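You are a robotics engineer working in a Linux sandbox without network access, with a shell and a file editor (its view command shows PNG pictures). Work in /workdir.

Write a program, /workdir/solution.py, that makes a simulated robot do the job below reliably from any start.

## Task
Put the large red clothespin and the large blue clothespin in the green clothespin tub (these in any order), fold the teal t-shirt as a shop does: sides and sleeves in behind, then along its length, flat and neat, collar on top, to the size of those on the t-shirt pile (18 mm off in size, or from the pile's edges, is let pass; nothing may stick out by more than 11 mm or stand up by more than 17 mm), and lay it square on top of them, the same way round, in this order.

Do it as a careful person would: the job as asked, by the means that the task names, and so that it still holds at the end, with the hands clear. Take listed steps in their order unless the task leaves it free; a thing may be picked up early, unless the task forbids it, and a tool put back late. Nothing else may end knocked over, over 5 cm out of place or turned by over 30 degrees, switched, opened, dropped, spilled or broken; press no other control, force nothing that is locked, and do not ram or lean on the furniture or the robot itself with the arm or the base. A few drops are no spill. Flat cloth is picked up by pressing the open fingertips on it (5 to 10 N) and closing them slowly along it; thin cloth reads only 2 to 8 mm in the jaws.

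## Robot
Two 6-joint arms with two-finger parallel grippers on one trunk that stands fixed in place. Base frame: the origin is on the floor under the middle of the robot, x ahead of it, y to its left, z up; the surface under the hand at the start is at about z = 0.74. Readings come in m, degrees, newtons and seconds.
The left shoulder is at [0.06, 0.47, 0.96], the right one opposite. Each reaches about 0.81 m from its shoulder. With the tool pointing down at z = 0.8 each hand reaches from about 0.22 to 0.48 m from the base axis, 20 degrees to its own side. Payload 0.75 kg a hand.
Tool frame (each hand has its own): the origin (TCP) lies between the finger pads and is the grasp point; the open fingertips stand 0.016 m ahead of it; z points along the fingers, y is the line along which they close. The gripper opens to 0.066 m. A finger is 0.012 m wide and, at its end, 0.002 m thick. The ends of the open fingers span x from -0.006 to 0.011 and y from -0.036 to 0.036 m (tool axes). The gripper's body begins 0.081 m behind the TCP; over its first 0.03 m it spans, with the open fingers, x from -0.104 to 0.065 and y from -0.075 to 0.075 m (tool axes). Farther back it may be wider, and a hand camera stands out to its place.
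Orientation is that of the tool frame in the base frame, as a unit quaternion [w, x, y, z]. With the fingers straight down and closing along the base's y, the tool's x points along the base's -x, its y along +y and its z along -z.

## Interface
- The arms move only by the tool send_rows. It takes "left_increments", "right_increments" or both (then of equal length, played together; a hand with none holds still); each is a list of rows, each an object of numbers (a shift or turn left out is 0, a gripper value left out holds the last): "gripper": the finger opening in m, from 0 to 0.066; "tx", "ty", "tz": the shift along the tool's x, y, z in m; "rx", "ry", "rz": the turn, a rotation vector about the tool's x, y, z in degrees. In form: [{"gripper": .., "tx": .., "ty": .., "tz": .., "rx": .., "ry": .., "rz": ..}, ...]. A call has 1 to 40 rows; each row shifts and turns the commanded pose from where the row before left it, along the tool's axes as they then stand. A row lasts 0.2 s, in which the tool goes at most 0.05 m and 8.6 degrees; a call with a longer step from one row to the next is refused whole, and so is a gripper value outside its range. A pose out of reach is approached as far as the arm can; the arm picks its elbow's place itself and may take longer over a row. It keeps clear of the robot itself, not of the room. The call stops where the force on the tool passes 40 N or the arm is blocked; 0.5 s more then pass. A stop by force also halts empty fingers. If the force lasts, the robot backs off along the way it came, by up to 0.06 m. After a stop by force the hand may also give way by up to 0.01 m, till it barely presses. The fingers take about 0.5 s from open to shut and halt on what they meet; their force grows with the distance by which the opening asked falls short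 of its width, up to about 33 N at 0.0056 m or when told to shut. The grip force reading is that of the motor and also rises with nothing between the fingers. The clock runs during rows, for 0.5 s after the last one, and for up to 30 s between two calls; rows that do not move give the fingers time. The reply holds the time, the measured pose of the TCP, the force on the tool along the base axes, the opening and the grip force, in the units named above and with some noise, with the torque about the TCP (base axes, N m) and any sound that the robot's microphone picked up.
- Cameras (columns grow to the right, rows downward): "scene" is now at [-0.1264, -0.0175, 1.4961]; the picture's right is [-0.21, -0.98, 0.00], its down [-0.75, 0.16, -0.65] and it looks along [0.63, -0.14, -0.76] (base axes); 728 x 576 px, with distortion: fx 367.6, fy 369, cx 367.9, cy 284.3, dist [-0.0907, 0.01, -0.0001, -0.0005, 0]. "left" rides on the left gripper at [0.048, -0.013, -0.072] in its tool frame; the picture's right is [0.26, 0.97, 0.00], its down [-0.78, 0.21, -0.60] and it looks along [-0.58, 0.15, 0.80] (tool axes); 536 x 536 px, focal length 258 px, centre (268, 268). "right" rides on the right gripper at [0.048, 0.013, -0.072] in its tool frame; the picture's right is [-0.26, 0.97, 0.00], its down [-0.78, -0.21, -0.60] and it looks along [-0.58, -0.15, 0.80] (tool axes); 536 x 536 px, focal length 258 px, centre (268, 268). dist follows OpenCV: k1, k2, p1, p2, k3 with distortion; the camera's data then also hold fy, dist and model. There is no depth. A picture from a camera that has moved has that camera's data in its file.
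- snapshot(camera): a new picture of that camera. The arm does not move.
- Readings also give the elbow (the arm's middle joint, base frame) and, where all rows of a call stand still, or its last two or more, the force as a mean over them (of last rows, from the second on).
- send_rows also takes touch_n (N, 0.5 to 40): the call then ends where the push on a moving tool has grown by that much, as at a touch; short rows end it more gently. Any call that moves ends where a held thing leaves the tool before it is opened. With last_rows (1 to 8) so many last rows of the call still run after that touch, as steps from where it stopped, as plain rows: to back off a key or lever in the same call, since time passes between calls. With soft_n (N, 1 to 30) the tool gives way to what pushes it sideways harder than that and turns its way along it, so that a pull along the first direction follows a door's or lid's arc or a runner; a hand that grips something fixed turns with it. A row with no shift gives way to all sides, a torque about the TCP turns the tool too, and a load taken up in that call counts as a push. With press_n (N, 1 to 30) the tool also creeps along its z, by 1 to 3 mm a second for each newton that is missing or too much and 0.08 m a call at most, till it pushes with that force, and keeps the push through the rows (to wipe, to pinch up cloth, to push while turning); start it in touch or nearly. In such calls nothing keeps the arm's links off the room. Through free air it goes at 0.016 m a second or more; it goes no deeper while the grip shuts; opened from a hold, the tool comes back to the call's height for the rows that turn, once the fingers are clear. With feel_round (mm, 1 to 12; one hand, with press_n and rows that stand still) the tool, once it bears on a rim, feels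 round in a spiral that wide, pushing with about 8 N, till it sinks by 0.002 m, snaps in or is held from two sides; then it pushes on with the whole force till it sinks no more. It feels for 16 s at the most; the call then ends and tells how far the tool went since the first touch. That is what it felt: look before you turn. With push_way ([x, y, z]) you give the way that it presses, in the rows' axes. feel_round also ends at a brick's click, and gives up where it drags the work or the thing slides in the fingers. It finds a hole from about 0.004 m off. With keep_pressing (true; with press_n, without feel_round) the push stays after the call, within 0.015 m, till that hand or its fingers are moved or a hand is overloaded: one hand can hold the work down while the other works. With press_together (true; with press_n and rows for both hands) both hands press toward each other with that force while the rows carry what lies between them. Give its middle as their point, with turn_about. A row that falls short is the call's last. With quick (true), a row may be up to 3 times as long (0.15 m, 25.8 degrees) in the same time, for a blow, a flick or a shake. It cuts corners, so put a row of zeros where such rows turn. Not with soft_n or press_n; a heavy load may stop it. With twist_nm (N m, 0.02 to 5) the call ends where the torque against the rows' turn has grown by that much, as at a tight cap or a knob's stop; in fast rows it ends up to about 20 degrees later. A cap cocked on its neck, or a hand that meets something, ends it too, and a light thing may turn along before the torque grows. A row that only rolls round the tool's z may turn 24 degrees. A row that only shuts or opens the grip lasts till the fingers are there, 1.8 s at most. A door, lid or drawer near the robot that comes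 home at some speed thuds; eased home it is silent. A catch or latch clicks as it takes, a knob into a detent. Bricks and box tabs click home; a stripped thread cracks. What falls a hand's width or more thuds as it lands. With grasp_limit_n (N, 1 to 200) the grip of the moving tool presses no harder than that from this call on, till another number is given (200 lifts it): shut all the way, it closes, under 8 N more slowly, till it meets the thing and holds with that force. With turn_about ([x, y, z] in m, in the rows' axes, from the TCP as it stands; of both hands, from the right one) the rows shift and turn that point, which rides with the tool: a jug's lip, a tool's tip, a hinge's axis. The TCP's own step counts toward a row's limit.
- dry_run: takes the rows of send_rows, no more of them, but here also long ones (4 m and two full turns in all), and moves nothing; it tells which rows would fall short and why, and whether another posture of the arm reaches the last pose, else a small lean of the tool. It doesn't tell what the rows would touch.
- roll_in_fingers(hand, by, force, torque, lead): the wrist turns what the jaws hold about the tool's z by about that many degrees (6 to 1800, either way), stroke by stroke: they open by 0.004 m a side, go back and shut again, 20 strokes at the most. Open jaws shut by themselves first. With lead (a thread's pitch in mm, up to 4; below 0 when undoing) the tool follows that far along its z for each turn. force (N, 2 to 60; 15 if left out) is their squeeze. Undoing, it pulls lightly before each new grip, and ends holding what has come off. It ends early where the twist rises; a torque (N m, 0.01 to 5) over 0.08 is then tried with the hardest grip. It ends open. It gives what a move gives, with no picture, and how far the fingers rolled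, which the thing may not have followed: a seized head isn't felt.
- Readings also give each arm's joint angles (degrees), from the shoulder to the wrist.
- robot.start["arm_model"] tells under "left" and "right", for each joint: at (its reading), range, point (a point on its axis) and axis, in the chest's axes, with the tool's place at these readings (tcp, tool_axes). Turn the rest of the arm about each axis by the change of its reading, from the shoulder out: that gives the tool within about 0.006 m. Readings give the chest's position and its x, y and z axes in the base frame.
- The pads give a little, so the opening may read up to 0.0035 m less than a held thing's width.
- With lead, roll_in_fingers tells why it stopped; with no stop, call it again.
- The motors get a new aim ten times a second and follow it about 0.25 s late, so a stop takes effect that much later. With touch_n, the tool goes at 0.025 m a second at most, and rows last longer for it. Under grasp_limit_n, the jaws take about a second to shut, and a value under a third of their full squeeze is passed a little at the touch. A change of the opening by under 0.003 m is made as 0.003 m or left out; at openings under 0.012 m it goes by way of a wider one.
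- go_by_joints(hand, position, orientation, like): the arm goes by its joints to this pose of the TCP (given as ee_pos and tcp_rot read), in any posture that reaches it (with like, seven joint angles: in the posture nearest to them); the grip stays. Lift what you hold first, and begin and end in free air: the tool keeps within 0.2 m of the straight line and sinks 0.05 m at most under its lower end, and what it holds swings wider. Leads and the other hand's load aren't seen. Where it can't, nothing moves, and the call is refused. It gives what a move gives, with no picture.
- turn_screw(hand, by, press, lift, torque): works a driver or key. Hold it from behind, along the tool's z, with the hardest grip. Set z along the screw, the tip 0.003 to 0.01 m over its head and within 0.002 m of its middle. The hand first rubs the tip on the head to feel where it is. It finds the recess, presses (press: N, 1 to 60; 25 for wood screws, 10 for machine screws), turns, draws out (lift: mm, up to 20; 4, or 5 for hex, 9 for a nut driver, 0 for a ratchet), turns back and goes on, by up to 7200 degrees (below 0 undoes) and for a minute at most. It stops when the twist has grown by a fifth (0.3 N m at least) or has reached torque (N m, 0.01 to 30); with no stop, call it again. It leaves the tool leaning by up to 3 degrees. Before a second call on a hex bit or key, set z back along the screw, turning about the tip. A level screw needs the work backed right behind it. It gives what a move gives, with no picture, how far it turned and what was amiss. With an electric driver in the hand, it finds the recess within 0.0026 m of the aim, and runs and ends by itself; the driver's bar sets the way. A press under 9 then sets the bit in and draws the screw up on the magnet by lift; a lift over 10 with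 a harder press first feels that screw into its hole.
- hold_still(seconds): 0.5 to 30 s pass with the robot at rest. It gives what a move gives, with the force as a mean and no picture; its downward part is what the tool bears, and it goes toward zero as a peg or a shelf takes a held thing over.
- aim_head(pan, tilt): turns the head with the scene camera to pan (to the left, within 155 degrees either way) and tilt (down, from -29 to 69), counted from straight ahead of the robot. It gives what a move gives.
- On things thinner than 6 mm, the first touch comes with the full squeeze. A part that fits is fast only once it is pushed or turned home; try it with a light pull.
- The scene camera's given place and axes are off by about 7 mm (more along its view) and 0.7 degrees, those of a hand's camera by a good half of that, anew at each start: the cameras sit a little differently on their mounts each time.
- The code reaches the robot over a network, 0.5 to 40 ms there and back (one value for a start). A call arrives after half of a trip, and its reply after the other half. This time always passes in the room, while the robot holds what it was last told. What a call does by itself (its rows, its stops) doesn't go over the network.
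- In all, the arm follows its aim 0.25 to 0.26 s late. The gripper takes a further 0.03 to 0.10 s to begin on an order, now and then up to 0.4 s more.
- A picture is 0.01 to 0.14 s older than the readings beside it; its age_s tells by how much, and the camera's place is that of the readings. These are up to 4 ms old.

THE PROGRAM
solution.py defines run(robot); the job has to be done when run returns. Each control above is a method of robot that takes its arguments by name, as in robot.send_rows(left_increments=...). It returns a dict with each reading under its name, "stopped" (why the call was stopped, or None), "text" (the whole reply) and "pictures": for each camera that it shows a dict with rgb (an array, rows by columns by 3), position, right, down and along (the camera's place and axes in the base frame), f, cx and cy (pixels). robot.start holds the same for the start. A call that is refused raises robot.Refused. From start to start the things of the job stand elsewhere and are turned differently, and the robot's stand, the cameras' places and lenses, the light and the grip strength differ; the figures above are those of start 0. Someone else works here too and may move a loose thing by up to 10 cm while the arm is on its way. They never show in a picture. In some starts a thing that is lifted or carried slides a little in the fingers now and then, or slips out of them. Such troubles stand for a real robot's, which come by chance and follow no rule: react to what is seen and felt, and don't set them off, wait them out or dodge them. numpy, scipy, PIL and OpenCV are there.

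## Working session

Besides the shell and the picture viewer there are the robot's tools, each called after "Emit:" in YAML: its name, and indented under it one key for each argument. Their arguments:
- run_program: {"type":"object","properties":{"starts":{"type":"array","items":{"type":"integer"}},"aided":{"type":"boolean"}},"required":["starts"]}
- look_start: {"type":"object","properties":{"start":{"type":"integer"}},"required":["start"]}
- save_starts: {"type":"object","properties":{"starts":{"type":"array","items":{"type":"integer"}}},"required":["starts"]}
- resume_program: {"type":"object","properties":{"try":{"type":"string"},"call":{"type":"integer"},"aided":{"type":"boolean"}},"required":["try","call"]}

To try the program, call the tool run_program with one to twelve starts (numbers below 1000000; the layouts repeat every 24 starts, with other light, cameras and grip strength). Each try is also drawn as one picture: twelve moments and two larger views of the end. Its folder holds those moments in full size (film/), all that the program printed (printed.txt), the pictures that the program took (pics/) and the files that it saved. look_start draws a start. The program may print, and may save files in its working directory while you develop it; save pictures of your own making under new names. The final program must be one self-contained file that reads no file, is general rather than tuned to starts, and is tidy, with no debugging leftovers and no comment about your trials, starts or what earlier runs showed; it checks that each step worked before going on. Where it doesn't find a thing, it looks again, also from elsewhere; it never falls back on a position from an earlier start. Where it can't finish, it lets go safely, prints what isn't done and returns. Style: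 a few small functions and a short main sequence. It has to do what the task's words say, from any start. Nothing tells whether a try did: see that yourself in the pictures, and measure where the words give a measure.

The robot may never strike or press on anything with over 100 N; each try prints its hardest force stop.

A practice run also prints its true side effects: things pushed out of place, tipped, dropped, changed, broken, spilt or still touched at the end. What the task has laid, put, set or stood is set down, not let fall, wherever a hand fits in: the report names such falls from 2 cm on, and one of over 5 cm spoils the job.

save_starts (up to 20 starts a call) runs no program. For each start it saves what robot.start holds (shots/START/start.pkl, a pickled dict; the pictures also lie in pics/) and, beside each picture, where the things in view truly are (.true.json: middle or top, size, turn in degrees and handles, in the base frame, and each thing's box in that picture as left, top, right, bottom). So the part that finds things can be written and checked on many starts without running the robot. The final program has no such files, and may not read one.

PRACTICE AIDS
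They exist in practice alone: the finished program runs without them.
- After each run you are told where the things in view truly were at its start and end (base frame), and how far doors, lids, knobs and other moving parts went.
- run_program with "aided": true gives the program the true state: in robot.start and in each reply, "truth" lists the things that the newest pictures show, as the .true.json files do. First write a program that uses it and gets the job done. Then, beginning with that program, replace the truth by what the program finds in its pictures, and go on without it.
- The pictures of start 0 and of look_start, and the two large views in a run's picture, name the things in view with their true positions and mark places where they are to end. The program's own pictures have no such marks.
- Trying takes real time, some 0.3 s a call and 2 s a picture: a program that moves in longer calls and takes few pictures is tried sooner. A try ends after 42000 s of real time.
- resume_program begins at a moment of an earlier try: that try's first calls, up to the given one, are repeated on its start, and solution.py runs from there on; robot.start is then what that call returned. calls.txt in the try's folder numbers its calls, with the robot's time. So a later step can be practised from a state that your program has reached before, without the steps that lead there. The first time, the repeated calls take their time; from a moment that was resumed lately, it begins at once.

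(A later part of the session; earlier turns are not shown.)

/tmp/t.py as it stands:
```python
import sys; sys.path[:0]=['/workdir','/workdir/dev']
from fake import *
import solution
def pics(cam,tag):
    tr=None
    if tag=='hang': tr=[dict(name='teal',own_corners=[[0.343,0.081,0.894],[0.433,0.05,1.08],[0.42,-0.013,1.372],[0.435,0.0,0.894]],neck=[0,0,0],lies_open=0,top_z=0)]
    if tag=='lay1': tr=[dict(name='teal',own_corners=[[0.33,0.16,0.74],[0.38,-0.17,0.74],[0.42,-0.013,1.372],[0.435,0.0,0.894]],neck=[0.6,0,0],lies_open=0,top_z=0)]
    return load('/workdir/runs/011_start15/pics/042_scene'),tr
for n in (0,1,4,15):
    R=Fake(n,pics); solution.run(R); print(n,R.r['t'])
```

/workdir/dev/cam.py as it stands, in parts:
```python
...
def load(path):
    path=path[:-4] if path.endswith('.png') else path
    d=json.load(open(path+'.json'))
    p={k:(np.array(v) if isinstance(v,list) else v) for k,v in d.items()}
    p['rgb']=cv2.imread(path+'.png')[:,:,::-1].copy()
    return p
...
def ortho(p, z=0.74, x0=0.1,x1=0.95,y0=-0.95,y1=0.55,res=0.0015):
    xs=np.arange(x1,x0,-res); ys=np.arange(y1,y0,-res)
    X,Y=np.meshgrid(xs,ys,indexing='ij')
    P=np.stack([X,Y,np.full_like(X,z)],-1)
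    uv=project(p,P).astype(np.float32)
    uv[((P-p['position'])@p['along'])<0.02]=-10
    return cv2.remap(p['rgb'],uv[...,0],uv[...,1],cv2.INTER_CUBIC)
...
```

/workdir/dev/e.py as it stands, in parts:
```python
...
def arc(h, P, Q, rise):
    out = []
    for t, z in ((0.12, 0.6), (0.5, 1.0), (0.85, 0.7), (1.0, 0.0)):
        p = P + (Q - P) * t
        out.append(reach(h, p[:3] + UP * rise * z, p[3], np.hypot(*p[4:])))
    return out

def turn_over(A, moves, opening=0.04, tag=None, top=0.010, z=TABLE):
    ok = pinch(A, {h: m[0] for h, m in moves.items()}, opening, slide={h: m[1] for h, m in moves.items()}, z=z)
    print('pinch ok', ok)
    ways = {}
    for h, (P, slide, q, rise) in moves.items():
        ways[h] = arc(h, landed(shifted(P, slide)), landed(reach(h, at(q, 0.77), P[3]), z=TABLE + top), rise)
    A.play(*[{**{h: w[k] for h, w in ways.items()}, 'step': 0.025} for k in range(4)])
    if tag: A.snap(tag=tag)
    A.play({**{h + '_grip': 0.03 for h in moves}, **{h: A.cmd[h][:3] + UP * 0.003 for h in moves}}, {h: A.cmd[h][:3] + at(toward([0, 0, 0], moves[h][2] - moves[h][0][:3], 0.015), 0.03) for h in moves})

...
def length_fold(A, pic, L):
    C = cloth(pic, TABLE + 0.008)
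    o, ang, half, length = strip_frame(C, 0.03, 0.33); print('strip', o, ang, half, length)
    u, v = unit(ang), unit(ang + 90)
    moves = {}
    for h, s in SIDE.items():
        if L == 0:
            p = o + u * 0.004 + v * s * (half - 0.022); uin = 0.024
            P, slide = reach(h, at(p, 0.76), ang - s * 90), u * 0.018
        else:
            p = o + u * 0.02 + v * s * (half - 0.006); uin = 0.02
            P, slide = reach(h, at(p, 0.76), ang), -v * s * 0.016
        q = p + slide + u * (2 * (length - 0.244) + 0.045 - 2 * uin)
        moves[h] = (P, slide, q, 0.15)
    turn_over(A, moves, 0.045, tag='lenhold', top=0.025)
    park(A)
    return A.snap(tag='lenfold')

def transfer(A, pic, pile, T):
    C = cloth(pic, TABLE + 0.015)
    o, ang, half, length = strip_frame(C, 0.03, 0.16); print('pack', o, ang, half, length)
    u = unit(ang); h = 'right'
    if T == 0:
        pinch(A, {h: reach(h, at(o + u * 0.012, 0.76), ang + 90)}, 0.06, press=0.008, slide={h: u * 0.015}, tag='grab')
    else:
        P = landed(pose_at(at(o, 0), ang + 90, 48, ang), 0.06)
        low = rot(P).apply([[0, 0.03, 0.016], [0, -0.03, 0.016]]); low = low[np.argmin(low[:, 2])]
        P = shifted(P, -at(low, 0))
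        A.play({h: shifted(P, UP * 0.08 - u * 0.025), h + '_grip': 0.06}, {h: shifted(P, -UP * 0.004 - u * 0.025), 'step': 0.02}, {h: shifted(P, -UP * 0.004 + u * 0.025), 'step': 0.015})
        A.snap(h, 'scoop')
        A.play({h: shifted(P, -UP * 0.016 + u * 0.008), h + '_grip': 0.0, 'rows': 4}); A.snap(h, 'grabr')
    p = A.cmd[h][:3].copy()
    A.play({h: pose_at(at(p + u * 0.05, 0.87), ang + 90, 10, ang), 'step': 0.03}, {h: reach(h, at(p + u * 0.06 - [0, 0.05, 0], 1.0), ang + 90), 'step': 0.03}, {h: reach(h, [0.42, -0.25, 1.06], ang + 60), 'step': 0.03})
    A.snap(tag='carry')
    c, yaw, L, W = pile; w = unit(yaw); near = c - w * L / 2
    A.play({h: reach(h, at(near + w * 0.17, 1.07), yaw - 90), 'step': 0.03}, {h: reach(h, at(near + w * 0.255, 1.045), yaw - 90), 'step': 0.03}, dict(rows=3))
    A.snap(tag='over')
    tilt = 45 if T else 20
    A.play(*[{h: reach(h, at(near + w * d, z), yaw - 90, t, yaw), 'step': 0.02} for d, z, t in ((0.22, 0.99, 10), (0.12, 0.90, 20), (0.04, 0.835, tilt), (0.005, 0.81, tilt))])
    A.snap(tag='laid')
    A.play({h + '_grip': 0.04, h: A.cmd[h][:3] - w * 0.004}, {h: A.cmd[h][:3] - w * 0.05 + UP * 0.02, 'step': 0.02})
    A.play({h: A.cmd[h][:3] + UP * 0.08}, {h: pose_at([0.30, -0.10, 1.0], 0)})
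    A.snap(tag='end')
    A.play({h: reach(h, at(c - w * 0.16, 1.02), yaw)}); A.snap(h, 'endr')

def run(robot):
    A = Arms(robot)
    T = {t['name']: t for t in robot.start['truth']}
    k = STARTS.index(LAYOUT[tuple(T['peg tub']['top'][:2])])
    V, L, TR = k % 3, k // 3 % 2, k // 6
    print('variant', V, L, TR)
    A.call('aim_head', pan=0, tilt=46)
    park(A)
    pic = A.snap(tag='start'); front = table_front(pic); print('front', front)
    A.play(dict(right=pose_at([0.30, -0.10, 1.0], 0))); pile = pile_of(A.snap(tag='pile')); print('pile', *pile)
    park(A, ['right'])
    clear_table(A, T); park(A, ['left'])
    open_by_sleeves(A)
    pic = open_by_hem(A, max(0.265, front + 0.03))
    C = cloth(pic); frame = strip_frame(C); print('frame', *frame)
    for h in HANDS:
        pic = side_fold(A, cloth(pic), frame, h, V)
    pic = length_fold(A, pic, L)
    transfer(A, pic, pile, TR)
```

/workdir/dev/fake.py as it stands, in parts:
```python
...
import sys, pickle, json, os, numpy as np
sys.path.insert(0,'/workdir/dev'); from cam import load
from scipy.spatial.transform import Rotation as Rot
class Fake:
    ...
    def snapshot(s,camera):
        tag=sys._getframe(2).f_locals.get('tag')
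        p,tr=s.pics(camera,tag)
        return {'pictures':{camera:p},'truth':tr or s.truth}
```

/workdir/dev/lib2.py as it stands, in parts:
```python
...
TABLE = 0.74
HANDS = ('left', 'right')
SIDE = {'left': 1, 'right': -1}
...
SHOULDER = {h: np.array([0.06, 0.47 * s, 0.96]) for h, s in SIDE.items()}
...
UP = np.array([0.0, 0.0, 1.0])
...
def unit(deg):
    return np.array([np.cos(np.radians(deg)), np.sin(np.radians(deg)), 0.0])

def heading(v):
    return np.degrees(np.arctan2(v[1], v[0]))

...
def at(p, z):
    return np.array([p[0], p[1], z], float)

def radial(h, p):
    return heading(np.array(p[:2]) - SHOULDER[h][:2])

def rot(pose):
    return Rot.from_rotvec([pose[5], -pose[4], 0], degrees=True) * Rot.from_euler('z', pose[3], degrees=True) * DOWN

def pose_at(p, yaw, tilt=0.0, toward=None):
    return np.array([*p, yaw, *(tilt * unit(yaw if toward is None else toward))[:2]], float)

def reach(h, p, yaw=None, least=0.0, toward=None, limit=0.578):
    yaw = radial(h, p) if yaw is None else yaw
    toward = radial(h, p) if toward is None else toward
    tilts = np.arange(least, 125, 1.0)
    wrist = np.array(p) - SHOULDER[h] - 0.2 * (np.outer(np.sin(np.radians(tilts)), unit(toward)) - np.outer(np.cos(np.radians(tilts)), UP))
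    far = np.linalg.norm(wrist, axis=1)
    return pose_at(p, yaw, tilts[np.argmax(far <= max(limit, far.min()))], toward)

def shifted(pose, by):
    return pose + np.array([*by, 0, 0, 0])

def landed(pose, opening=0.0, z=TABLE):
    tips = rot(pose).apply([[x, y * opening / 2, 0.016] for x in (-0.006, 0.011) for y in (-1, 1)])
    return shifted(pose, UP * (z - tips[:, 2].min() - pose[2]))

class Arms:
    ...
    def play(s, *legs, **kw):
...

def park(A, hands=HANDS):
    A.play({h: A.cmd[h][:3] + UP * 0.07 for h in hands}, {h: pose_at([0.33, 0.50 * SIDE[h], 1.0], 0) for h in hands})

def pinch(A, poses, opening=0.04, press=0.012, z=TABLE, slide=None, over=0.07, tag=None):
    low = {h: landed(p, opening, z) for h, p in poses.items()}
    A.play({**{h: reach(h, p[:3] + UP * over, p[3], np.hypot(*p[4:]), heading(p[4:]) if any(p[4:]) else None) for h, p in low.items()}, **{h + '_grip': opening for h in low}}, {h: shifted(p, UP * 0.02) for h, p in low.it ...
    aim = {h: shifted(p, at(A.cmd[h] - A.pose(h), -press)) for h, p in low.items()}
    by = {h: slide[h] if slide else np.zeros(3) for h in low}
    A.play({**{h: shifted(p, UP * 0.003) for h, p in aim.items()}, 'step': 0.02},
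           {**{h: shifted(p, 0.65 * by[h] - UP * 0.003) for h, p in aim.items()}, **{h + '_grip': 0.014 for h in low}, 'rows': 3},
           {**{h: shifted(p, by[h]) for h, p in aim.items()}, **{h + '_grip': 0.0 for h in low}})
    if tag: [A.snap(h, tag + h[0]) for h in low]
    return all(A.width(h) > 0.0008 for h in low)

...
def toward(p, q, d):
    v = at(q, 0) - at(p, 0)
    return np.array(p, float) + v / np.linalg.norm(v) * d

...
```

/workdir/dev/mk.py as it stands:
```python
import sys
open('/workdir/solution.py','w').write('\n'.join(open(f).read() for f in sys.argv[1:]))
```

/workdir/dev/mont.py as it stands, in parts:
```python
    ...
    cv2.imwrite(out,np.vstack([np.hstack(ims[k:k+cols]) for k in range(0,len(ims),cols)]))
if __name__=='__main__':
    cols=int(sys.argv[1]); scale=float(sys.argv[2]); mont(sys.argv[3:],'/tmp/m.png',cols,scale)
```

```bash
cd /workdir; python3 - <<'E'
s=open('dev/lib2.py').read()
s=s.replace('''def park(A, hands=HANDS):
    A.play({h: A.cmd[h][:3] + UP * 0.07 for h in hands}, {h: pose_at([0.33, 0.50 * SIDE[h], 1.0], 0) for h in hands})
''','''def moved(h, pose, by):
    pose = shifted(pose, by); out = unit(radial(h, pose))[:2]
    for _ in range(60):
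        if np.linalg.norm(pose[:3] - rot(pose).apply(UP * 0.2) - SHOULDER[h]) < 0.585: break
        pose[4:] += out
    return pose

def park(A, hands=HANDS):
    A.play({h: moved(h, A.cmd[h], UP * 0.07) for h in hands}, {h: pose_at([0.33, 0.50 * SIDE[h], 1.0], 0) for h in hands})
''')
s=s.replace("{h: reach(h, p[:3] + UP * over, p[3], np.hypot(*p[4:]), heading(p[4:]) if any(p[4:]) else None) for h, p in low.items()}","{h: moved(h, p, UP * over) for h, p in low.items()}")
open('dev/lib2.py','w').write(s)
s=open('dev/e.py').read()
s=s.replace("out.append(reach(h, p[:3] + UP * rise * z, p[3], np.hypot(*p[4:])))","out.append(moved(h, p, UP * rise * z))")
s=s.replace("landed(reach(h, at(q, 0.77), P[3]), z=TABLE + top)","landed(moved(h, P, at(q, 0.77) - P[:3]), z=TABLE + top)")
s=s.replace("{h: A.cmd[h][:3] + at(toward([0, 0, 0], moves[h][2] - moves[h][0][:3], 0.015), 0.03) for h in moves}","{h: moved(h, A.cmd[h], at(toward([0, 0, 0], moves[h][2] - moves[h][0][:3], 0.015), 0.03)) for h in moves}")
s=s.replace("reach(h, at(p, 0.76), ang - s * 90), u * 0.018","reach(h, at(p, 0.76), ang + s * 90, 12, ang - s * 90), u * 0.018")
s=s.replace("""p = o + u * 0.02 + v * s * (half - 0.006); uin = 0.02
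            P, slide = reach(h, at(p, 0.76), ang), -v * s * 0.016""","""p = o + u * 0.016 + v * s * (half - 0.016); uin = 0.02
            P, slide = reach(h, at(p, 0.76), ang - s * 45, 25, ang - s * 45), np.zeros(3)""")
s=s.replace("    tilt = 45 if T else 20\n","    tilt = np.clip(np.degrees(np.arcsin(np.clip((near[0] - 0.24) / 0.2, 0, 1))), 0, 45 if T else 20)\n")
s=s.replace("((0.22, 0.99, 10), (0.12, 0.90, 20),","((0.22, 0.99, 5), (0.12, 0.90, tilt / 2),").replace("- w * 0.05 + UP * 0.02","- w * 0.035 + UP * 0.025")
s=s.replace("at(c - w * 0.16, 1.02)","at(c - w * 0.12, 1.02)")
open('dev/e.py','w').write(s)
E
sed -i 's/_getframe(2)/_getframe(2)/' dev/fake.py; sed -i "s/name='teal'/name='teal t'/; s/return load/return load/" /tmp/t.py
python3 dev/mk.py dev/lib2.py dev/e.py; cd /tmp/f; rm -f log.txt; sed -i 's/for n in (0,1,4,15)/for n in (0,1,4,5,12,15)/' /tmp/t.py; python3 /tmp/t.py | grep -v LOW
```

```text
PLATE left [0.246 0.133 0.777]
PLATE left [0.246 0.133 0.762]
PLATE left [0.246 0.133 0.748]
PLATE left [0.25  0.133 0.746]
0 152.7
PLATE left [0.246 0.132 0.777]
PLATE left [0.246 0.132 0.762]
PLATE left [0.246 0.132 0.748]
1 152.3
PLATE left [0.246 0.132 0.777]
PLATE left [0.246 0.132 0.762]
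PLATE left [0.246 0.132 0.748]
PLATE left [0.25  0.132 0.746]
4 141.3
PLATE left [0.257 0.138 0.779]
PLATE right [ 0.269 -0.179  0.779]
PLATE left [0.257 0.138 0.765]
PLATE left [0.257 0.138 0.75 ]
PLATE left [0.257 0.138 0.748]
PLATE left [0.257 0.138 0.746]
PLATE left [0.257 0.138 0.744]
PLATE left [0.257 0.138 0.747]
PLATE right [ 0.269 -0.179  0.765]
PLATE right [ 0.269 -0.179  0.75 ]
PLATE right [ 0.269 -0.179  0.748]
PLATE right [ 0.269 -0.179  0.746]
PLATE right [ 0.269 -0.179  0.744]
PLATE right [ 0.269 -0.179  0.747]
PLATE left [0.266 0.139 0.768]
PLATE right [ 0.278 -0.179  0.768]
5 156.1
FAR left [0.649 0.186 0.85 ] 0.605
FAR left [0.649 0.186 0.832] 0.603
FAR left [0.649 0.186 0.813] 0.601
FAR left [0.649 0.186 0.795] 0.6
FAR left [0.649 0.186 0.777] 0.599
FAR left [0.649 0.186 0.777] 0.599
FAR left [0.649 0.186 0.79 ] 0.6
PLATE left [0.257 0.14  0.779]
PLATE right [ 0.269 -0.179  0.779]
PLATE left [0.257 0.14  0.765]
PLATE left [0.257 0.14  0.75 ]
PLATE left [0.257 0.14  0.748]
PLATE left [0.257 0.14  0.746]
PLATE left [0.257 0.14  0.744]
PLATE left [0.257 0.14  0.747]
PLATE right [ 0.269 -0.179  0.765]
PLATE right [ 0.269 -0.179  0.75 ]
PLATE right [ 0.269 -0.179  0.748]
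PLATE right [ 0.269 -0.179  0.746]
PLATE right [ 0.269 -0.179  0.744]
PLATE right [ 0.269 -0.179  0.747]
PLATE left [0.266 0.14  0.768]
PLATE right [ 0.278 -0.178  0.768]
12 133.1
PLATE left [0.245 0.132 0.777]
PLATE left [0.245 0.132 0.762]
PLATE left [0.245 0.132 0.748]
PLATE left [0.249 0.132 0.746]
PLATE right [ 0.228 -0.008  0.836]
PLATE right [ 0.228 -0.008  0.819]
PLATE right [ 0.228 -0.008  0.803]
PLATE right [ 0.228 -0.008  0.786]
PLATE right [ 0.228 -0.008  0.769]
PLATE right [ 0.241 -0.009  0.769]
PLATE right [ 0.253 -0.009  0.769]
PLATE right [ 0.266 -0.009  0.769]
PLATE right [ 0.278 -0.009  0.769]
PLATE right [ 0.274 -0.009  0.766]
PLATE right [ 0.27  -0.009  0.763]
PLATE right [ 0.265 -0.009  0.76 ]
PLATE right [ 0.261 -0.009  0.757]
PLATE right [ 0.271 -0.009  0.78 ]
15 138.7
```

```bash
cd /workdir; sed -i 's/max(0.265, front + 0.03)/max(0.29, front + 0.03)/' dev/e.py; python3 dev/mk.py dev/lib2.py dev/e.py
cat > dev/view.py <<'E'
"""view.py run starts tags [x0 x1 y0 y1 res z]: top views of tagged pictures, one row a start"""
import sys, glob, os; sys.path.insert(0,'/workdir/dev')
from cam import *
def tagged(d,t):
    f=f'{d}/tag_{t}.npz'
    if not os.path.exists(f): return None
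    return {k:(v if v.ndim else float(v)) for k,v in np.load(f).items()}
def panel(d,t,box):
    x0,x1,y0,y1,res,z=box; raw=t.startswith('@'); p=tagged(d,t.lstrip('@'))
    H,W=len(np.arange(x1,x0,-res)),len(np.arange(y1,y0,-res))
    if p is None: return np.zeros((H,W,3),np.uint8)
    if raw:
        im=p['rgb']
        if im.shape[1]>600: im=im[20:450,150:650]
        im=cv2.resize(im,(W,H),interpolation=cv2.INTER_AREA)
    else:
        im=ortho(p,z,x0,x1,y0,y1,res)
        for x in np.arange(-1,1.01,0.1):
            r=int(round((x1-x)/res)); c=int(round((y1-x)/res))
            if 0<=r<H: im[r,::6]=(255,0,255)
            if 0<=c<W: im[::6,c]=(255,0,255)
    im=im.copy(); cv2.putText(im,d.split('start')[-1]+' '+t,(3,13),0,0.45,(0,0,0),1,cv2.LINE_AA)
    return im[:,:,::-1]
if __name__=='__main__':
    run=sys.argv[1]; starts=sys.argv[2].split(','); tags=sys.argv[3].split(',')
    box=[0.2,0.8,-0.33,0.33,0.0025,0.745]; cols=int(os.environ.get('COLS',0))
    for k,v in enumerate(sys.argv[4:]): box[k]=float(v)
    if starts==['all']: starts=sorted([d.split('start')[-1] for d in glob.glob(f'/workdir/runs/{run}_start*')],key=int)
    ims=[panel(f'/workdir/runs/{run}_start{s}',t,box) for s in starts for t in tags]
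    cols=cols or len(tags)
    while len(ims)%cols: ims.append(np.zeros_like(ims[0]))
    cv2.imwrite('/tmp/m.png',np.vstack([np.hstack(ims[k:k+cols]) for k in range(0,len(ims),cols)]))
E
```

```text
(no output)
```

Emit:
run_program:
  starts: [0,1,4,5,10,12,13,14,15,16,17,23]
  aided: true

```text
start 0: the program ran to its end; ended at 159 s after 77 calls; force stops 1, the hardest at 48 N; side effects: none; picture: runs/012_start0/film.png
truly, at the start (base frame, m): large red clothespin middle [0.292, 0.067, 0.748], turned 167.0 degrees; peg tub top [0.553, 0.215, 0.744], turned -64.0 degrees; large blue clothespin middle [0.448, 0.064, 0.748], turned -96.0 degrees; teal t-shirt middle [0.483, -0.173, 0.768], its own corners (two of the hem, then the upper outer ends) [[0.485, -0.216, 0.743], [0.425, -0.2, 0.741], [0.506, -0.033, 0.741], [0.524, -0.251, 0.745]], the middle of its top edge [0.539, -0.223, 0.742], 22% lying open
truly, at the end (base frame, m): large red clothespin middle [0.479, 0.414, 0.752], turned 111.0 degrees; peg tub top [0.495, 0.419, 0.744], turned -67.0 degrees; large blue clothespin middle [0.512, 0.426, 0.752], turned -67.0 degrees; teal t-shirt middle [0.528, -0.515, 0.803], its own corners (two of the hem, then the upper outer ends) [[0.606, -0.426, 0.779], [0.552, -0.507, 0.783], [0.564, -0.553, 0.786], [0.655, -0.533, 0.771]], the middle of its top edge [0.607, -0.481, 0.787], 23% lying open; folded orange t-shirt middle [0.491, -0.525, 0.771], turned -92.0 degrees; folded yellow t-shirt middle [0.5, -0.524, 0.75], turned -95.0 degrees; green clothespin tub middle [0.495, 0.419, 0.76], turned -67.0 degrees; red shop towel middle [0.623, 0.676, 0.758], its own corners [[0.579, 0.685, 0.741], [0.543, 0.618, 0.755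], [0.661, 0.527, 0.742], [0.641, 0.803, 0.741]], 33% lying open

start 1: the program ran to its end; ended at 166 s after 77 calls; force stops 0; side effects: none; picture: runs/012_start1/film.png
truly, at the start (base frame, m): large red clothespin middle [0.439, 0.055, 0.748], turned -58.0 degrees; peg tub top [0.531, 0.215, 0.744], turned -55.0 degrees; large blue clothespin middle [0.288, 0.086, 0.748], turned -112.0 degrees; teal t-shirt middle [0.479, -0.22, 0.768], its own corners (two of the hem, then the upper outer ends) [[0.495, -0.26, 0.743], [0.433, -0.265, 0.741], [0.455, -0.08, 0.741], [0.543, -0.28, 0.745]], the middle of its top edge [0.549, -0.249, 0.742], 22% lying open; green clothespin tub middle [0.531, 0.215, 0.76], turned -55.0 degrees
truly, at the end (base frame, m): large red clothespin middle [0.486, 0.403, 0.752], turned -59.0 degrees; peg tub top [0.498, 0.416, 0.744], turned -59.0 degrees; large blue clothespin middle [0.512, 0.422, 0.752], turned -55.0 degrees; teal t-shirt middle [0.637, 0.034, 0.755], its own corners (two of the hem, then the upper outer ends) [[0.735, -0.108, 0.752], [0.688, 0.165, 0.757], [0.598, 0.084, 0.76], [0.632, -0.05, 0.767]], the middle of its top edge [0.704, 0.045, 0.741], 31% lying open; folded orange t-shirt middle [0.503, -0.539, 0.771], turned -59.0 degrees; folded yellow t-shirt middle [0.509, -0.53, 0.75], turned -61.0 degrees; green clothespin tub middle [0.498, 0.416, 0.76], turned -59.0 degrees; red shop towel middle [0.623, 0.677, 0.758], its own corners [[0.579, 0.685, 0.741], [0.543, 0.618, 0.755], [0.661, 0.528, 0.742], [0.64, 0.804, 0.741]], 33% lying open

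start 4: the program ran to its end; ended at 148 s after 67 calls; force stops 0; side effects: none; picture: runs/012_start4/film.png
truly, at the start (base frame, m): large red clothespin middle [0.302, 0.197, 0.748], turned -70.0 degrees; peg tub top [0.554, 0.218, 0.744], turned -124.0 degrees; large blue clothespin middle [0.381, 0.116, 0.748], turned -107.0 degrees; teal t-shirt middle [0.47, -0.106, 0.768], its own corners (two of the hem, then the upper outer ends) [[0.484, -0.146, 0.743], [0.422, -0.149, 0.741], [0.45, 0.035, 0.741], [0.532, -0.168, 0.745]], the middle of its top edge [0.538, -0.137, 0.742], 22% lying open; green clothespin tub middle [0.554, 0.218, 0.76], turned -124.0 degrees
truly, at the end (base frame, m): large red clothespin middle [0.512, 0.393, 0.752], turned 52.0 degrees; peg tub top [0.507, 0.415, 0.744], turned -126.0 degrees; large blue clothespin middle [0.49, 0.414, 0.752], turned 53.0 degrees; teal t-shirt middle [0.467, -0.471, 0.807], its own corners (two of the hem, then the upper outer ends) [[0.414, -0.425, 0.783], [0.486, -0.48, 0.783], [0.512, -0.502, 0.789], [0.557, -0.404, 0.747]], the middle of its top edge [0.532, -0.474, 0.787], 21% lying open; folded orange t-shirt middle [0.432, -0.504, 0.771], turned -82.0 degrees; folded yellow t-shirt middle [0.444, -0.494, 0.75], turned -85.0 degrees; green clothespin tub middle [0.507, 0.415, 0.76], turned -126.0 degrees; red shop towel middle [0.623, 0.726, 0.758], its own corners [[0.579, 0.735, 0.741], [0.543, 0.668, 0.755], [0.661, 0.577, 0.742], [0.641, 0.853, 0.741]], 33% lying open

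start 5: the program ran to its end; ended at 168 s after 77 calls; force stops 1, the hardest at 40 N; side effects: none; picture: runs/012_start5/film.png
truly, at the start (base frame, m): large red clothespin middle [0.282, 0.29, 0.748], turned 41.0 degrees; peg tub top [0.544, 0.256, 0.744], turned -117.0 degrees; large blue clothespin middle [0.383, 0.234, 0.748], turned 91.0 degrees; teal t-shirt middle [0.474, -0.177, 0.768], its own corners (two of the hem, then the upper outer ends) [[0.494, -0.216, 0.743], [0.433, -0.227, 0.741], [0.435, -0.04, 0.741], [0.544, -0.231, 0.745]], the middle of its top edge [0.546, -0.199, 0.742], 22% lying open; green clothespin tub middle [0.544, 0.256, 0.76], turned -117.0 degrees
truly, at the end (base frame, m): large red clothespin middle [0.519, 0.41, 0.752], turned 70.0 degrees; peg tub top [0.505, 0.422, 0.744], turned -111.0 degrees; large blue clothespin middle [0.498, 0.424, 0.752], turned -107.0 degrees; teal t-shirt middle [0.515, -0.461, 0.801], its own corners (two of the hem, then the upper outer ends) [[0.489, -0.459, 0.783], [0.465, -0.463, 0.801], [0.632, -0.527, 0.772], [0.632, -0.362, 0.741]], the middle of its top edge [0.563, -0.505, 0.783], 27% lying open; folded orange t-shirt middle [0.501, -0.489, 0.771], turned -81.0 degrees; folded yellow t-shirt middle [0.513, -0.476, 0.75], turned -83.0 degrees; green clothespin tub middle [0.505, 0.422, 0.76], turned -111.0 degrees; red shop towel middle [0.623, 0.726, 0.758], its own corners [[0.579, 0.735, 0.741], [0.543, 0.668, 0.755], [0.661, 0.577, 0.742], [0.641, 0.853, 0.741]], 33% lying open

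start 10: the program ran to its end; ended at 162 s after 77 calls; force stops 1, the hardest at 42 N; side effects: large blue clothespin was let fall 2 cm into its place; picture: runs/012_start10/film.png
truly, at the start (base frame, m): large red clothespin middle [0.302, 0.21, 0.748], turned 15.0 degrees; peg tub top [0.465, 0.265, 0.744], turned -108.0 degrees; large blue clothespin middle [0.263, 0.338, 0.748], turned -114.0 degrees; teal t-shirt middle [0.438, 0.036, 0.768], its own corners (two of the hem, then the upper outer ends) [[0.453, -0.004, 0.743], [0.392, -0.008, 0.741], [0.415, 0.177, 0.741], [0.502, -0.025, 0.745]], the middle of its top edge [0.507, 0.007, 0.742], 22% lying open; green clothespin tub middle [0.465, 0.265, 0.76], turned -108.0 degrees
truly, at the end (base frame, m): large red clothespin middle [0.489, 0.433, 0.752], turned -118.0 degrees; peg tub top [0.498, 0.422, 0.744], turned -111.0 degrees; large blue clothespin middle [0.513, 0.415, 0.752], turned -112.0 degrees; teal t-shirt middle [0.426, -0.359, 0.778], its own corners (two of the hem, then the upper outer ends) [[0.341, -0.451, 0.783], [0.345, -0.388, 0.795], [0.322, -0.271, 0.741], [0.524, -0.343, 0.766]], the middle of its top edge [0.541, -0.209, 0.742], 39% lying open; folded orange t-shirt middle [0.388, -0.455, 0.771], turned -71.0 degrees; green clothespin tub middle [0.498, 0.422, 0.76], turned -111.0 degrees; folded yellow t-shirt middle [0.397, -0.442, 0.75], turned -74.0 degrees

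start 12: the program ran to its end; ended at 142 s after 67 calls; force stops 0; side effects: none; picture: runs/012_start12/film.png
truly, at the start (base frame, m): large red clothespin middle [0.276, 0.227, 0.748], turned -65.0 degrees; peg tub top [0.604, 0.17, 0.744], turned -71.0 degrees; large blue clothespin middle [0.475, 0.315, 0.748], turned -68.0 degrees; teal t-shirt middle [0.474, -0.005, 0.768], its own corners (two of the hem, then the upper outer ends) [[0.487, -0.046, 0.743], [0.425, -0.047, 0.741], [0.457, 0.137, 0.741], [0.534, -0.069, 0.745]], the middle of its top edge [0.541, -0.037, 0.742], 22% lying open; green clothespin tub middle [0.604, 0.17, 0.76], turned -71.0 degrees
truly, at the end (base frame, m): large red clothespin middle [0.498, 0.399, 0.752], turned -62.0 degrees; peg tub top [0.507, 0.408, 0.744], turned -69.0 degrees; large blue clothespin middle [0.529, 0.417, 0.752], turned -71.0 degrees; teal t-shirt middle [0.444, -0.384, 0.779], its own corners (two of the hem, then the upper outer ends) [[0.346, -0.413, 0.783], [0.428, -0.478, 0.786], [0.369, -0.282, 0.741], [0.552, -0.351, 0.749]], the middle of its top edge [0.556, -0.237, 0.742], 37% lying open; folded orange t-shirt middle [0.392, -0.465, 0.771], turned -83.0 degrees; folded yellow t-shirt middle [0.404, -0.455, 0.75], turned -86.0 degrees; green clothespin tub middle [0.507, 0.408, 0.76], turned -69.0 degrees

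start 13: the program ran to its end; ended at 168 s after 78 calls; force stops 2, the hardest at 58 N; side effects: none; picture: runs/012_start13/film.png
truly, at the start (base frame, m): large red clothespin middle [0.28, 0.212, 0.748], turned 21.0 degrees; peg tub top [0.545, 0.276, 0.744], turned -82.0 degrees; large blue clothespin middle [0.433, 0.366, 0.748], turned -117.0 degrees; teal t-shirt middle [0.456, -0.052, 0.768], its own corners (two of the hem, then the upper outer ends) [[0.463, -0.095, 0.743], [0.402, -0.086, 0.741], [0.463, 0.09, 0.741], [0.506, -0.125, 0.745]], the middle of its top edge [0.518, -0.095, 0.742], 22% lying open; green clothespin tub middle [0.545, 0.276, 0.76], turned -82.0 degrees; folded orange t-shirt middle [0.413, -0.352, 0.771], turned -119.0 degrees; folded yellow t-shirt middle [0.423, -0.349, 0.75], turned -122.0 degrees
truly, at the end (base frame, m): large red clothespin middle [0.49, 0.41, 0.752], turned -81.0 degrees; peg tub top [0.502, 0.418, 0.744], turned -80.0 degrees; large blue clothespin middle [0.522, 0.421, 0.752], turned 106.0 degrees; teal t-shirt middle [0.51, 0.038, 0.751], its own corners (two of the hem, then the upper outer ends) [[0.29, -0.122, 0.76], [0.284, 0.154, 0.742], [0.575, 0.175, 0.741], [0.561, -0.076, 0.742]], the middle of its top edge [0.684, 0.062, 0.742], 63% lying open; folded orange t-shirt middle [0.413, -0.352, 0.771], turned -119.0 degrees; green clothespin tub middle [0.502, 0.418, 0.76], turned -80.0 degrees; folded yellow t-shirt middle [0.423, -0.349, 0.75], turned -122.0 degrees

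start 14: the program ran to its end; ended at 160 s after 82 calls; force stops 0; side effects: none; picture: runs/012_start14/film.png
truly, at the start (base frame, m): large red clothespin middle [0.257, 0.2, 0.748], turned -89.0 degrees; peg tub top [0.592, 0.271, 0.744], turned -51.0 degrees; large blue clothespin middle [0.337, 0.189, 0.748], turned -130.0 degrees; teal t-shirt middle [0.475, -0.059, 0.768], its own corners (two of the hem, then the upper outer ends) [[0.478, -0.102, 0.743], [0.418, -0.089, 0.741], [0.491, 0.082, 0.741], [0.519, -0.136, 0.745]], the middle of its top edge [0.533, -0.107, 0.742], 22% lying open; green clothespin tub middle [0.592, 0.271, 0.76], turned -51.0 degrees; folded orange t-shirt middle [0.453, -0.384, 0.771], turned -64.0 degrees; folded yellow t-shirt middle [0.46, -0.376, 0.75], turned -66.0 degrees
truly, at the end (base frame, m): large red clothespin middle [0.49, 0.393, 0.752], turned -33.0 degrees; peg tub top [0.503, 0.412, 0.744], turned -46.0 degrees; large blue clothespin middle [0.518, 0.42, 0.752], turned -45.0 degrees; teal t-shirt middle [0.524, 0.038, 0.749], its own corners (two of the hem, then the upper outer ends) [[0.32, -0.16, 0.742], [0.289, 0.149, 0.742], [0.573, 0.169, 0.741], [0.619, -0.056, 0.765]], the middle of its top edge [0.721, 0.054, 0.744], 65% lying open; folded orange t-shirt middle [0.453, -0.384, 0.771], turned -64.0 degrees; folded yellow t-shirt middle [0.46, -0.376, 0.75], turned -66.0 degrees; green clothespin tub middle [0.503, 0.412, 0.76], turned -46.0 degrees

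start 15: the program ran to its end; ended at 148 s after 68 calls; force stops 0; side effects: none; picture: runs/012_start15/film.png
truly, at the start (base frame, m): large red clothespin middle [0.319, 0.225, 0.748], turned 55.0 degrees; peg tub top [0.564, 0.336, 0.744], turned -108.0 degrees; large blue clothespin middle [0.446, 0.231, 0.748], turned -133.0 degrees; teal t-shirt middle [0.472, 0.031, 0.768], its own corners (two of the hem, then the upper outer ends) [[0.46, -0.011, 0.743], [0.408, 0.024, 0.741], [0.54, 0.156, 0.741], [0.485, -0.057, 0.745]], the middle of its top edge [0.509, -0.035, 0.742], 22% lying open; green clothespin tub middle [0.564, 0.336, 0.76], turned -108.0 degrees
truly, at the end (base frame, m): large red clothespin middle [0.514, 0.399, 0.752], turned -110.0 degrees; peg tub top [0.502, 0.416, 0.744], turned -111.0 degrees; large blue clothespin middle [0.485, 0.417, 0.752], turned -114.0 degrees; teal t-shirt middle [0.601, 0.028, 0.756], its own corners (two of the hem, then the upper outer ends) [[0.639, -0.114, 0.742], [0.695, 0.095, 0.779], [0.613, 0.083, 0.751], [0.646, -0.022, 0.749]], the middle of its top edge [0.714, 0.058, 0.742], 28% lying open; folded orange t-shirt middle [0.399, -0.475, 0.771], turned -74.0 degrees; folded yellow t-shirt middle [0.409, -0.462, 0.75], turned -77.0 degrees; green clothespin tub middle [0.502, 0.416, 0.76], turned -111.0 degrees

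start 16: the program ran to its end; ended at 142 s after 78 calls; force stops 4, the hardest at 60 N; side effects: none; picture: runs/012_start16/film.png
truly, at the start (base frame, m): large red clothespin middle [0.306, 0.103, 0.748], turned -55.0 degrees; peg tub top [0.532, 0.129, 0.744], turned -114.0 degrees; large blue clothespin middle [0.276, 0.222, 0.748], turned -95.0 degrees; teal t-shirt middle [0.512, -0.122, 0.768], its own corners (two of the hem, then the upper outer ends) [[0.531, -0.161, 0.743], [0.47, -0.171, 0.741], [0.474, 0.015, 0.741], [0.582, -0.176, 0.745]], the middle of its top edge [0.584, -0.144, 0.742], 22% lying open; green clothespin tub middle [0.532, 0.129, 0.76], turned -114.0 degrees
truly, at the end (base frame, m): large red clothespin middle [0.526, 0.125, 0.752], turned -110.0 degrees; peg tub top [0.542, 0.118, 0.744], turned -112.0 degrees; large blue clothespin middle [0.562, 0.102, 0.752], turned -112.0 degrees; teal t-shirt middle [0.531, 0.036, 0.755], its own corners (two of the hem, then the upper outer ends) [[0.317, -0.14, 0.752], [0.332, 0.165, 0.744], [0.558, 0.206, 0.747], [0.581, -0.084, 0.741]], the middle of its top edge [0.73, 0.048, 0.743], 66% lying open; green clothespin tub middle [0.542, 0.118, 0.76], turned -112.0 degrees; folded yellow t-shirt middle [0.394, -0.535, 0.75], turned -87.0 degrees; folded orange t-shirt middle [0.381, -0.544, 0.771], turned -84.0 degrees; red shop towel middle [0.623, 0.726, 0.758], its own corners [[0.579, 0.735, 0.741], [0.543, 0.668, 0.755], [0.661, 0.577, 0.742], [0.641, 0.853, 0.741]], 33% lying open

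start 17: the program ran to its end; ended at 155 s after 78 calls; force stops 0; side effects: large red clothespin was let fall 3 cm into its place; picture: runs/012_start17/film.png
truly, at the start (base frame, m): large red clothespin middle [0.462, 0.135, 0.748], turned -122.0 degrees; peg tub top [0.576, 0.312, 0.744], turned -96.0 degrees; large blue clothespin middle [0.405, 0.284, 0.748], turned -122.0 degrees; teal t-shirt middle [0.501, -0.026, 0.768], its own corners (two of the hem, then the upper outer ends) [[0.498, -0.07, 0.743], [0.44, -0.048, 0.741], [0.538, 0.111, 0.741], [0.533, -0.109, 0.745]], the middle of its top edge [0.551, -0.082, 0.742], 22% lying open; green clothespin tub middle [0.576, 0.312, 0.76], turned -96.0 degrees
truly, at the end (base frame, m): large red clothespin middle [0.487, 0.408, 0.752], turned -92.0 degrees; peg tub top [0.501, 0.421, 0.744], turned -99.0 degrees; large blue clothespin middle [0.516, 0.423, 0.752], turned 81.0 degrees; teal t-shirt middle [0.642, 0.045, 0.753], its own corners (two of the hem, then the upper outer ends) [[0.758, -0.089, 0.747], [0.695, 0.159, 0.766], [0.613, 0.109, 0.762], [0.621, -0.052, 0.754]], the middle of its top edge [0.742, 0.035, 0.742], 32% lying open; folded orange t-shirt middle [0.443, -0.53, 0.771], turned -91.0 degrees; folded yellow t-shirt middle [0.452, -0.529, 0.75], turned -94.0 degrees; green clothespin tub middle [0.501, 0.421, 0.76], turned -99.0 degrees

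start 23: the program ran to its end; ended at 141 s after 68 calls; force stops 0; side effects: none; picture: runs/012_start23/film.png
truly, at the start (base frame, m): large red clothespin middle [0.294, 0.342, 0.748], turned 132.0 degrees; peg tub top [0.463, 0.253, 0.744], turned -93.0 degrees; large blue clothespin middle [0.272, 0.241, 0.748], turned -86.0 degrees; teal t-shirt middle [0.488, -0.028, 0.768], its own corners (two of the hem, then the upper outer ends) [[0.483, -0.071, 0.743], [0.426, -0.045, 0.741], [0.535, 0.107, 0.741], [0.515, -0.112, 0.745]], the middle of its top edge [0.535, -0.087, 0.742], 22% lying open; green clothespin tub middle [0.463, 0.253, 0.76], turned -93.0 degrees
truly, at the end (base frame, m): large red clothespin middle [0.484, 0.421, 0.752], turned 86.0 degrees; peg tub top [0.499, 0.416, 0.744], turned -95.0 degrees; large blue clothespin middle [0.518, 0.415, 0.752], turned -95.0 degrees; teal t-shirt middle [0.556, -0.509, 0.796], its own corners (two of the hem, then the upper outer ends) [[0.533, -0.454, 0.783], [0.59, -0.539, 0.787], [0.632, -0.549, 0.741], [0.6, -0.408, 0.783]], the middle of its top edge [0.629, -0.516, 0.775], 27% lying open; folded orange t-shirt middle [0.492, -0.496, 0.771], turned -88.0 degrees; folded yellow t-shirt middle [0.5, -0.491, 0.75], turned -91.0 degrees; green clothespin tub middle [0.499, 0.416, 0.76], turned -95.0 degrees
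```

```bash
cd /workdir; COLS=8 python3 dev/view.py 012 all lay1,flat 0.2 0.8 -0.33 0.33 0.003; cp /tmp/m.png /tmp/m1.png; python3 dev/view.py 012 0,5,13,16,1,10 lefthalf,leftfold,righthalf,rightfold,lenfold 0.22 0.8 -0.28 0.32 0.0025; grep -h "!!" runs/012_*/log.txt | cut -c1-200 | sort | uniq -c; grep -c "pinch ok False" runs/012_*/log.txt | tr '\n' ' '; tail -qn2 runs/012_*/log.txt | grep -o "r=[0-9]*" | tr '\n' ' '
```

```text
      1    !! left hand out of reach, approached as far as the arm can: row 1 (row 1: the arm is stretched; short by 0.011 m and 0.0 degrees)
      1    !! left hand out of reach, approached as far as the arm can: row 1 (row 1: the arm would meet the robot's body; short by 0.019 m and 0.0 degrees)
      1    !! left hand out of reach, approached as far as the arm can: row 14 (row 14: the arm would meet the robot's body; short by 0.006 m and 0.0 degrees)
      1    !! left hand out of reach, approached as far as the arm can: row 2 (row 2: joint 2 at its end (1 is at the shoulder); short by 0.031 m and 0.0 degrees)
      1    !! left hand out of reach, approached as far as the arm can: row 23 (row 23: joint 2 at its end (1 is at the shoulder); short by 0.005 m and 0.0 degrees)
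      1    !! left hand out of reach, approached as far as the arm can: row 23 (row 23: joint 2 at its end (1 is at the shoulder); short by 0.008 m and 0.0 degrees) | stops so far: 1, the hardest at 48 N
      1    !! right hand out of reach, approached as far as the arm can: row 1 (row 1: joint 2 at its end (1 is at the shoulder); short by 0.006 m and 1.0 degrees) | stops so far: 1, the hardest at 40 N
      1    !! right hand out of reach, approached as far as the arm can: row 1 (row 1: joint 2 at its end (1 is at the shoulder); short by 0.011 m and 2.0 degrees)
      1    !! right hand out of reach, approached as far as the arm can: row 1 (row 1: joint 2 at its end (1 is at the shoulder); short by 0.02 m and 7.0 degrees)
      1    !! right hand out of reach, approached as far as the arm can: row 1 (row 1: joint 4, 6 at its end (1 is at the shoulder); short by 0.011 m and 7.0 degrees)
      1    !! right hand out of reach, approached as far as the arm can: row 1 (row 1: joint 4, 6 at its end (1 is at the shoulder); short by 0.03 m and 1.0 degrees)
      1    !! right hand out of reach, approached as far as the arm can: row 1 (row 1: joint 6 at its end (1 is at the shoulder); short by 0.01 m and 3.0 degrees) | stops so far: 4, the hardest at 60 N
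      1    !! right hand out of reach, approached as far as the arm can: row 1 (row 1: joint 6 at its end (1 is at the shoulder); short by 0.019 m and 5.0 degrees) | stops so far: 4, the hardest at 60 N
      1    !! right hand out of reach, approached as far as the arm can: row 1 (row 1: joint 6 at its end (1 is at the shoulder); short by 0.036 m and 0.0 degrees) | stops so far: 4, the hardest at 60 N
      1    !! right hand out of reach, approached as far as the arm can: row 1 (row 1: the arm can't take that pose from this posture; short by 0.01 m and 7.0 degrees)
      1    !! right hand out of reach, approached as far as the arm can: row 1 (row 1: the arm can't take that pose from this posture; short by 0.037 m and 6.0 degrees)
      1    !! right hand out of reach, approached as far as the arm can: row 1 (row 1: the arm would meet the robot's body; short by 0.011 m and 0.0 degrees) | stops so far: 4, the hardest at 60 N
      1    !! right hand out of reach, approached as far as the arm can: row 1 (row 1: the arm would meet the robot's body; short by 0.025 m and 0.0 degrees) | stops so far: 2, the hardest at 58 N
      1    !! right hand out of reach, approached as far as the arm can: row 13 (row 13: the arm can't take that pose from this posture; short by 0.008 m and 1.0 degrees) | stops so far: 1, the hardest at 40 
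      1    !! right hand out of reach, approached as far as the arm can: row 13 (row 13: the arm can't take that pose from this posture; short by 0.02 m and 3.0 degrees) | stops so far: 1, the hardest at 42 N
      1    !! right hand out of reach, approached as far as the arm can: row 15 (row 15: the arm would meet the robot's body; short by 0.006 m and 0.0 degrees) | stops so far: 2, the hardest at 58 N
      1    !! right hand out of reach, approached as far as the arm can: row 16 (row 16: joint 4 at its end (1 is at the shoulder); short by 0.01 m and 4.0 degrees)
      1    !! right hand out of reach, approached as far as the arm can: row 16 (row 16: the arm can't take that pose from this posture; short by 0.009 m and 3.0 degrees)
      1    !! right hand out of reach, approached as far as the arm can: row 16 (row 16: the arm can't take that pose from this posture; short by 0.013 m and 3.0 degrees)
      1    !! right hand out of reach, approached as far as the arm can: row 19 (row 19: joint 6 at its end (1 is at the shoulder); short by 0.009 m and 1.0 degrees) | stops so far: 2, the hardest at 58 N
      2    !! right hand out of reach, approached as far as the arm can: row 2 (row 2: joint 2 at its end (1 is at the shoulder); short by 0.003 m and 4.0 degrees)
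      1    !! right hand out of reach, approached as far as the arm can: row 2 (row 2: joint 2 at its end (1 is at the shoulder); short by 0.003 m and 6.0 degrees)
      1    !! right hand out of reach, approached as far as the arm can: row 2 (row 2: joint 2 at its end (1 is at the shoulder); short by 0.006 m and 0.0 degrees)
      1    !! right hand out of reach, approached as far as the arm can: row 2 (row 2: joint 2 at its end (1 is at the shoulder); short by 0.021 m and 3.0 degrees) | stops so far: 1, the hardest at 48 N
      1    !! right hand out of reach, approached as far as the arm can: row 2 (row 2: joint 2 at its end (1 is at the shoulder); short by 0.023 m and 8.0 degrees)
      1    !! right hand out of reach, approached as far as the arm can: row 2 (row 2: joint 4 at its end (1 is at the shoulder); short by 0.043 m and 8.0 degrees)
      1    !! right hand out of reach, approached as far as the arm can: row 2 (row 2: joint 6 at its end (1 is at the shoulder); short by 0.011 m and 1.0 degrees) | stops so far: 2, the hardest at 58 N
      1    !! right hand out of reach, approached as far as the arm can: row 2 (row 2: the arm can't take that pose from this posture; short by 0.016 m and 6.0 degrees) | stops so far: 4, the hardest at 60 N
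      1    !! right hand out of reach, approached as far as the arm can: row 21 (row 21: joint 2 at its end (1 is at the shoulder); short by 0.007 m and 0.0 degrees)
      1    !! right hand out of reach, approached as far as the arm can: row 21 (row 21: joint 6 at its end (1 is at the shoulder); short by 0.011 m and 6.0 degrees)
      1    !! right hand out of reach, approached as far as the arm can: row 21 (row 21: the arm can't take that pose from this posture; short by 0.004 m and 2.0 degrees)
      1    !! right hand out of reach, approached as far as the arm can: row 22 (row 22: joint 2 at its end (1 is at the shoulder); short by 0.005 m and 2.0 degrees)
      1    !! right hand out of reach, approached as far as the arm can: row 23 (row 23: joint 2 at its end (1 is at the shoulder); short by 0.006 m and 0.0 degrees) | stops so far: 4, the hardest at 60 N
      1    !! right hand out of reach, approached as far as the arm can: row 23 (row 23: joint 2 at its end (1 is at the shoulder); short by 0.015 m and 7.0 degrees)
      1    !! right hand out of reach, approached as far as the arm can: row 23 (row 23: joint 2 at its end (1 is at the shoulder); short by 0.017 m and 8.0 degrees)
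      1    !! right hand out of reach, approached as far as the arm can: row 25 (row 25: the arm would meet the robot's body; short by 0.016 m and 0.0 degrees) | stops so far: 4, the hardest at 60 N
      1    !! right hand out of reach, approached as far as the arm can: row 3 (row 3: joint 4 at its end (1 is at the shoulder); short by 0.011 m and 3.0 degrees)
      1    !! right hand out of reach, approached as far as the arm can: row 3 (row 3: joint 6 at its end (1 is at the shoulder); short by 0.006 m and 3.0 degrees) | stops so far: 4, the hardest at 60 N
      1    !! right hand out of reach, approached as far as the arm can: row 3 (row 3: joint 6 at its end (1 is at the shoulder); short by 0.011 m and 1.0 degrees) | stops so far: 4, the hardest at 60 N
      1    !! right hand out of reach, approached as far as the arm can: row 3 (row 3: the arm would meet the robot's body; short by 0.015 m and 0.0 degrees)
      1    !! right hand out of reach, approached as far as the arm can: row 3 (row 3: the arm would meet the robot's body; short by 0.018 m and 0.0 degrees) | stops so far: 1, the hardest at 42 N
      1    !! right hand out of reach, approached as far as the arm can: row 4 (row 4: joint 4 at its end (1 is at the shoulder); short by 0.022 m and 4.0 degrees)
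      1    !! right hand out of reach, approached as far as the arm can: row 4 (row 4: the arm is stretched; short by 0.02 m and 6.0 degrees)
      1    !! right hand out of reach, approached as far as the arm can: row 6 (row 6: joint 2 at its end (1 is at the shoulder); short by 0.007 m and 0.0 degrees)
      1    !! right hand out of reach, approached as far as the arm can: row 6 (row 6: joint 4 at its end (1 is at the shoulder); short by 0.004 m and 4.0 degrees)
      1    !! right hand out of reach, approached as far as the arm can: row 9 (row 9: joint 4, 6 at its end (1 is at the shoulder); short by 0.011 m and 8.0 degrees)
      1    !! stopped in row 4 (left hand): the held thing left the tool; the commanded pose is now the measured one
     28    !! stops so far: 1, the hardest at 40 N
      2    !! stops so far: 1, the hardest at 40 N | stopped in row 6 (left hand): the force on the tool passed its limit at 40 N (the readings are from after the stop); the commanded pose is now the measured
      9    !! stops so far: 1, the hardest at 42 N
      1    !! stops so far: 1, the hardest at 42 N | stopped in row 5 (left hand): the force on the tool passed its limit at 42 N (the readings are from after the stop); the commanded pose is now the measured
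     14    !! stops so far: 1, the hardest at 48 N
      1    !! stops so far: 1, the hardest at 48 N | stopped in row 5 (right hand): the force on the tool passed its limit at 48 N (the readings are from after the stop); the commanded pose is now the measure
      9    !! stops so far: 1, the hardest at 58 N
      1    !! stops so far: 1, the hardest at 58 N | stopped in row 5 (left hand): the force on the tool passed its limit at 58 N (the readings are from after the stop); the commanded pose is now the measured
      9    !! stops so far: 2, the hardest at 45 N
      1    !! stops so far: 2, the hardest at 45 N | stopped in row 6 (left hand): the force on the tool passed its limit at 45 N (the readings are from after the stop); the commanded pose is now the measured
     12    !! stops so far: 2, the hardest at 58 N
      1    !! stops so far: 2, the hardest at 58 N | stopped in row 5 (right hand): the force on the tool passed its limit at 45 N (the readings are from after the stop); the commanded pose is now the measure
      4    !! stops so far: 3, the hardest at 45 N
      1    !! stops so far: 3, the hardest at 45 N | stopped in row 5 (right hand): the force on the tool passed its limit at 44 N (the readings are from after the stop); the commanded pose is now the measure
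      2    !! stops so far: 4, the hardest at 60 N
      1    !! stops so far: 4, the hardest at 60 N | stopped in row 4 (left hand): the force on the tool passed its limit at 60 N (the readings are from after the stop); the commanded pose is now the measured
runs/012_start0/log.txt:1 runs/012_start1/log.txt:0 runs/012_start10/log.txt:1 runs/012_start12/log.txt:1 runs/012_start13/log.txt:1 runs/012_start14/log.txt:2 runs/012_start15/log.txt:1 runs/012_start16/log.txt:0 runs/012_start17/log.txt:1 runs/012_start23/log.txt:1 runs/012_start4/log.txt:0 runs/012_start5/log.txt:1 r=1006 r= r=990 r= r=913 r= r=929 r= r=1076 r= r=1054 r= 
```

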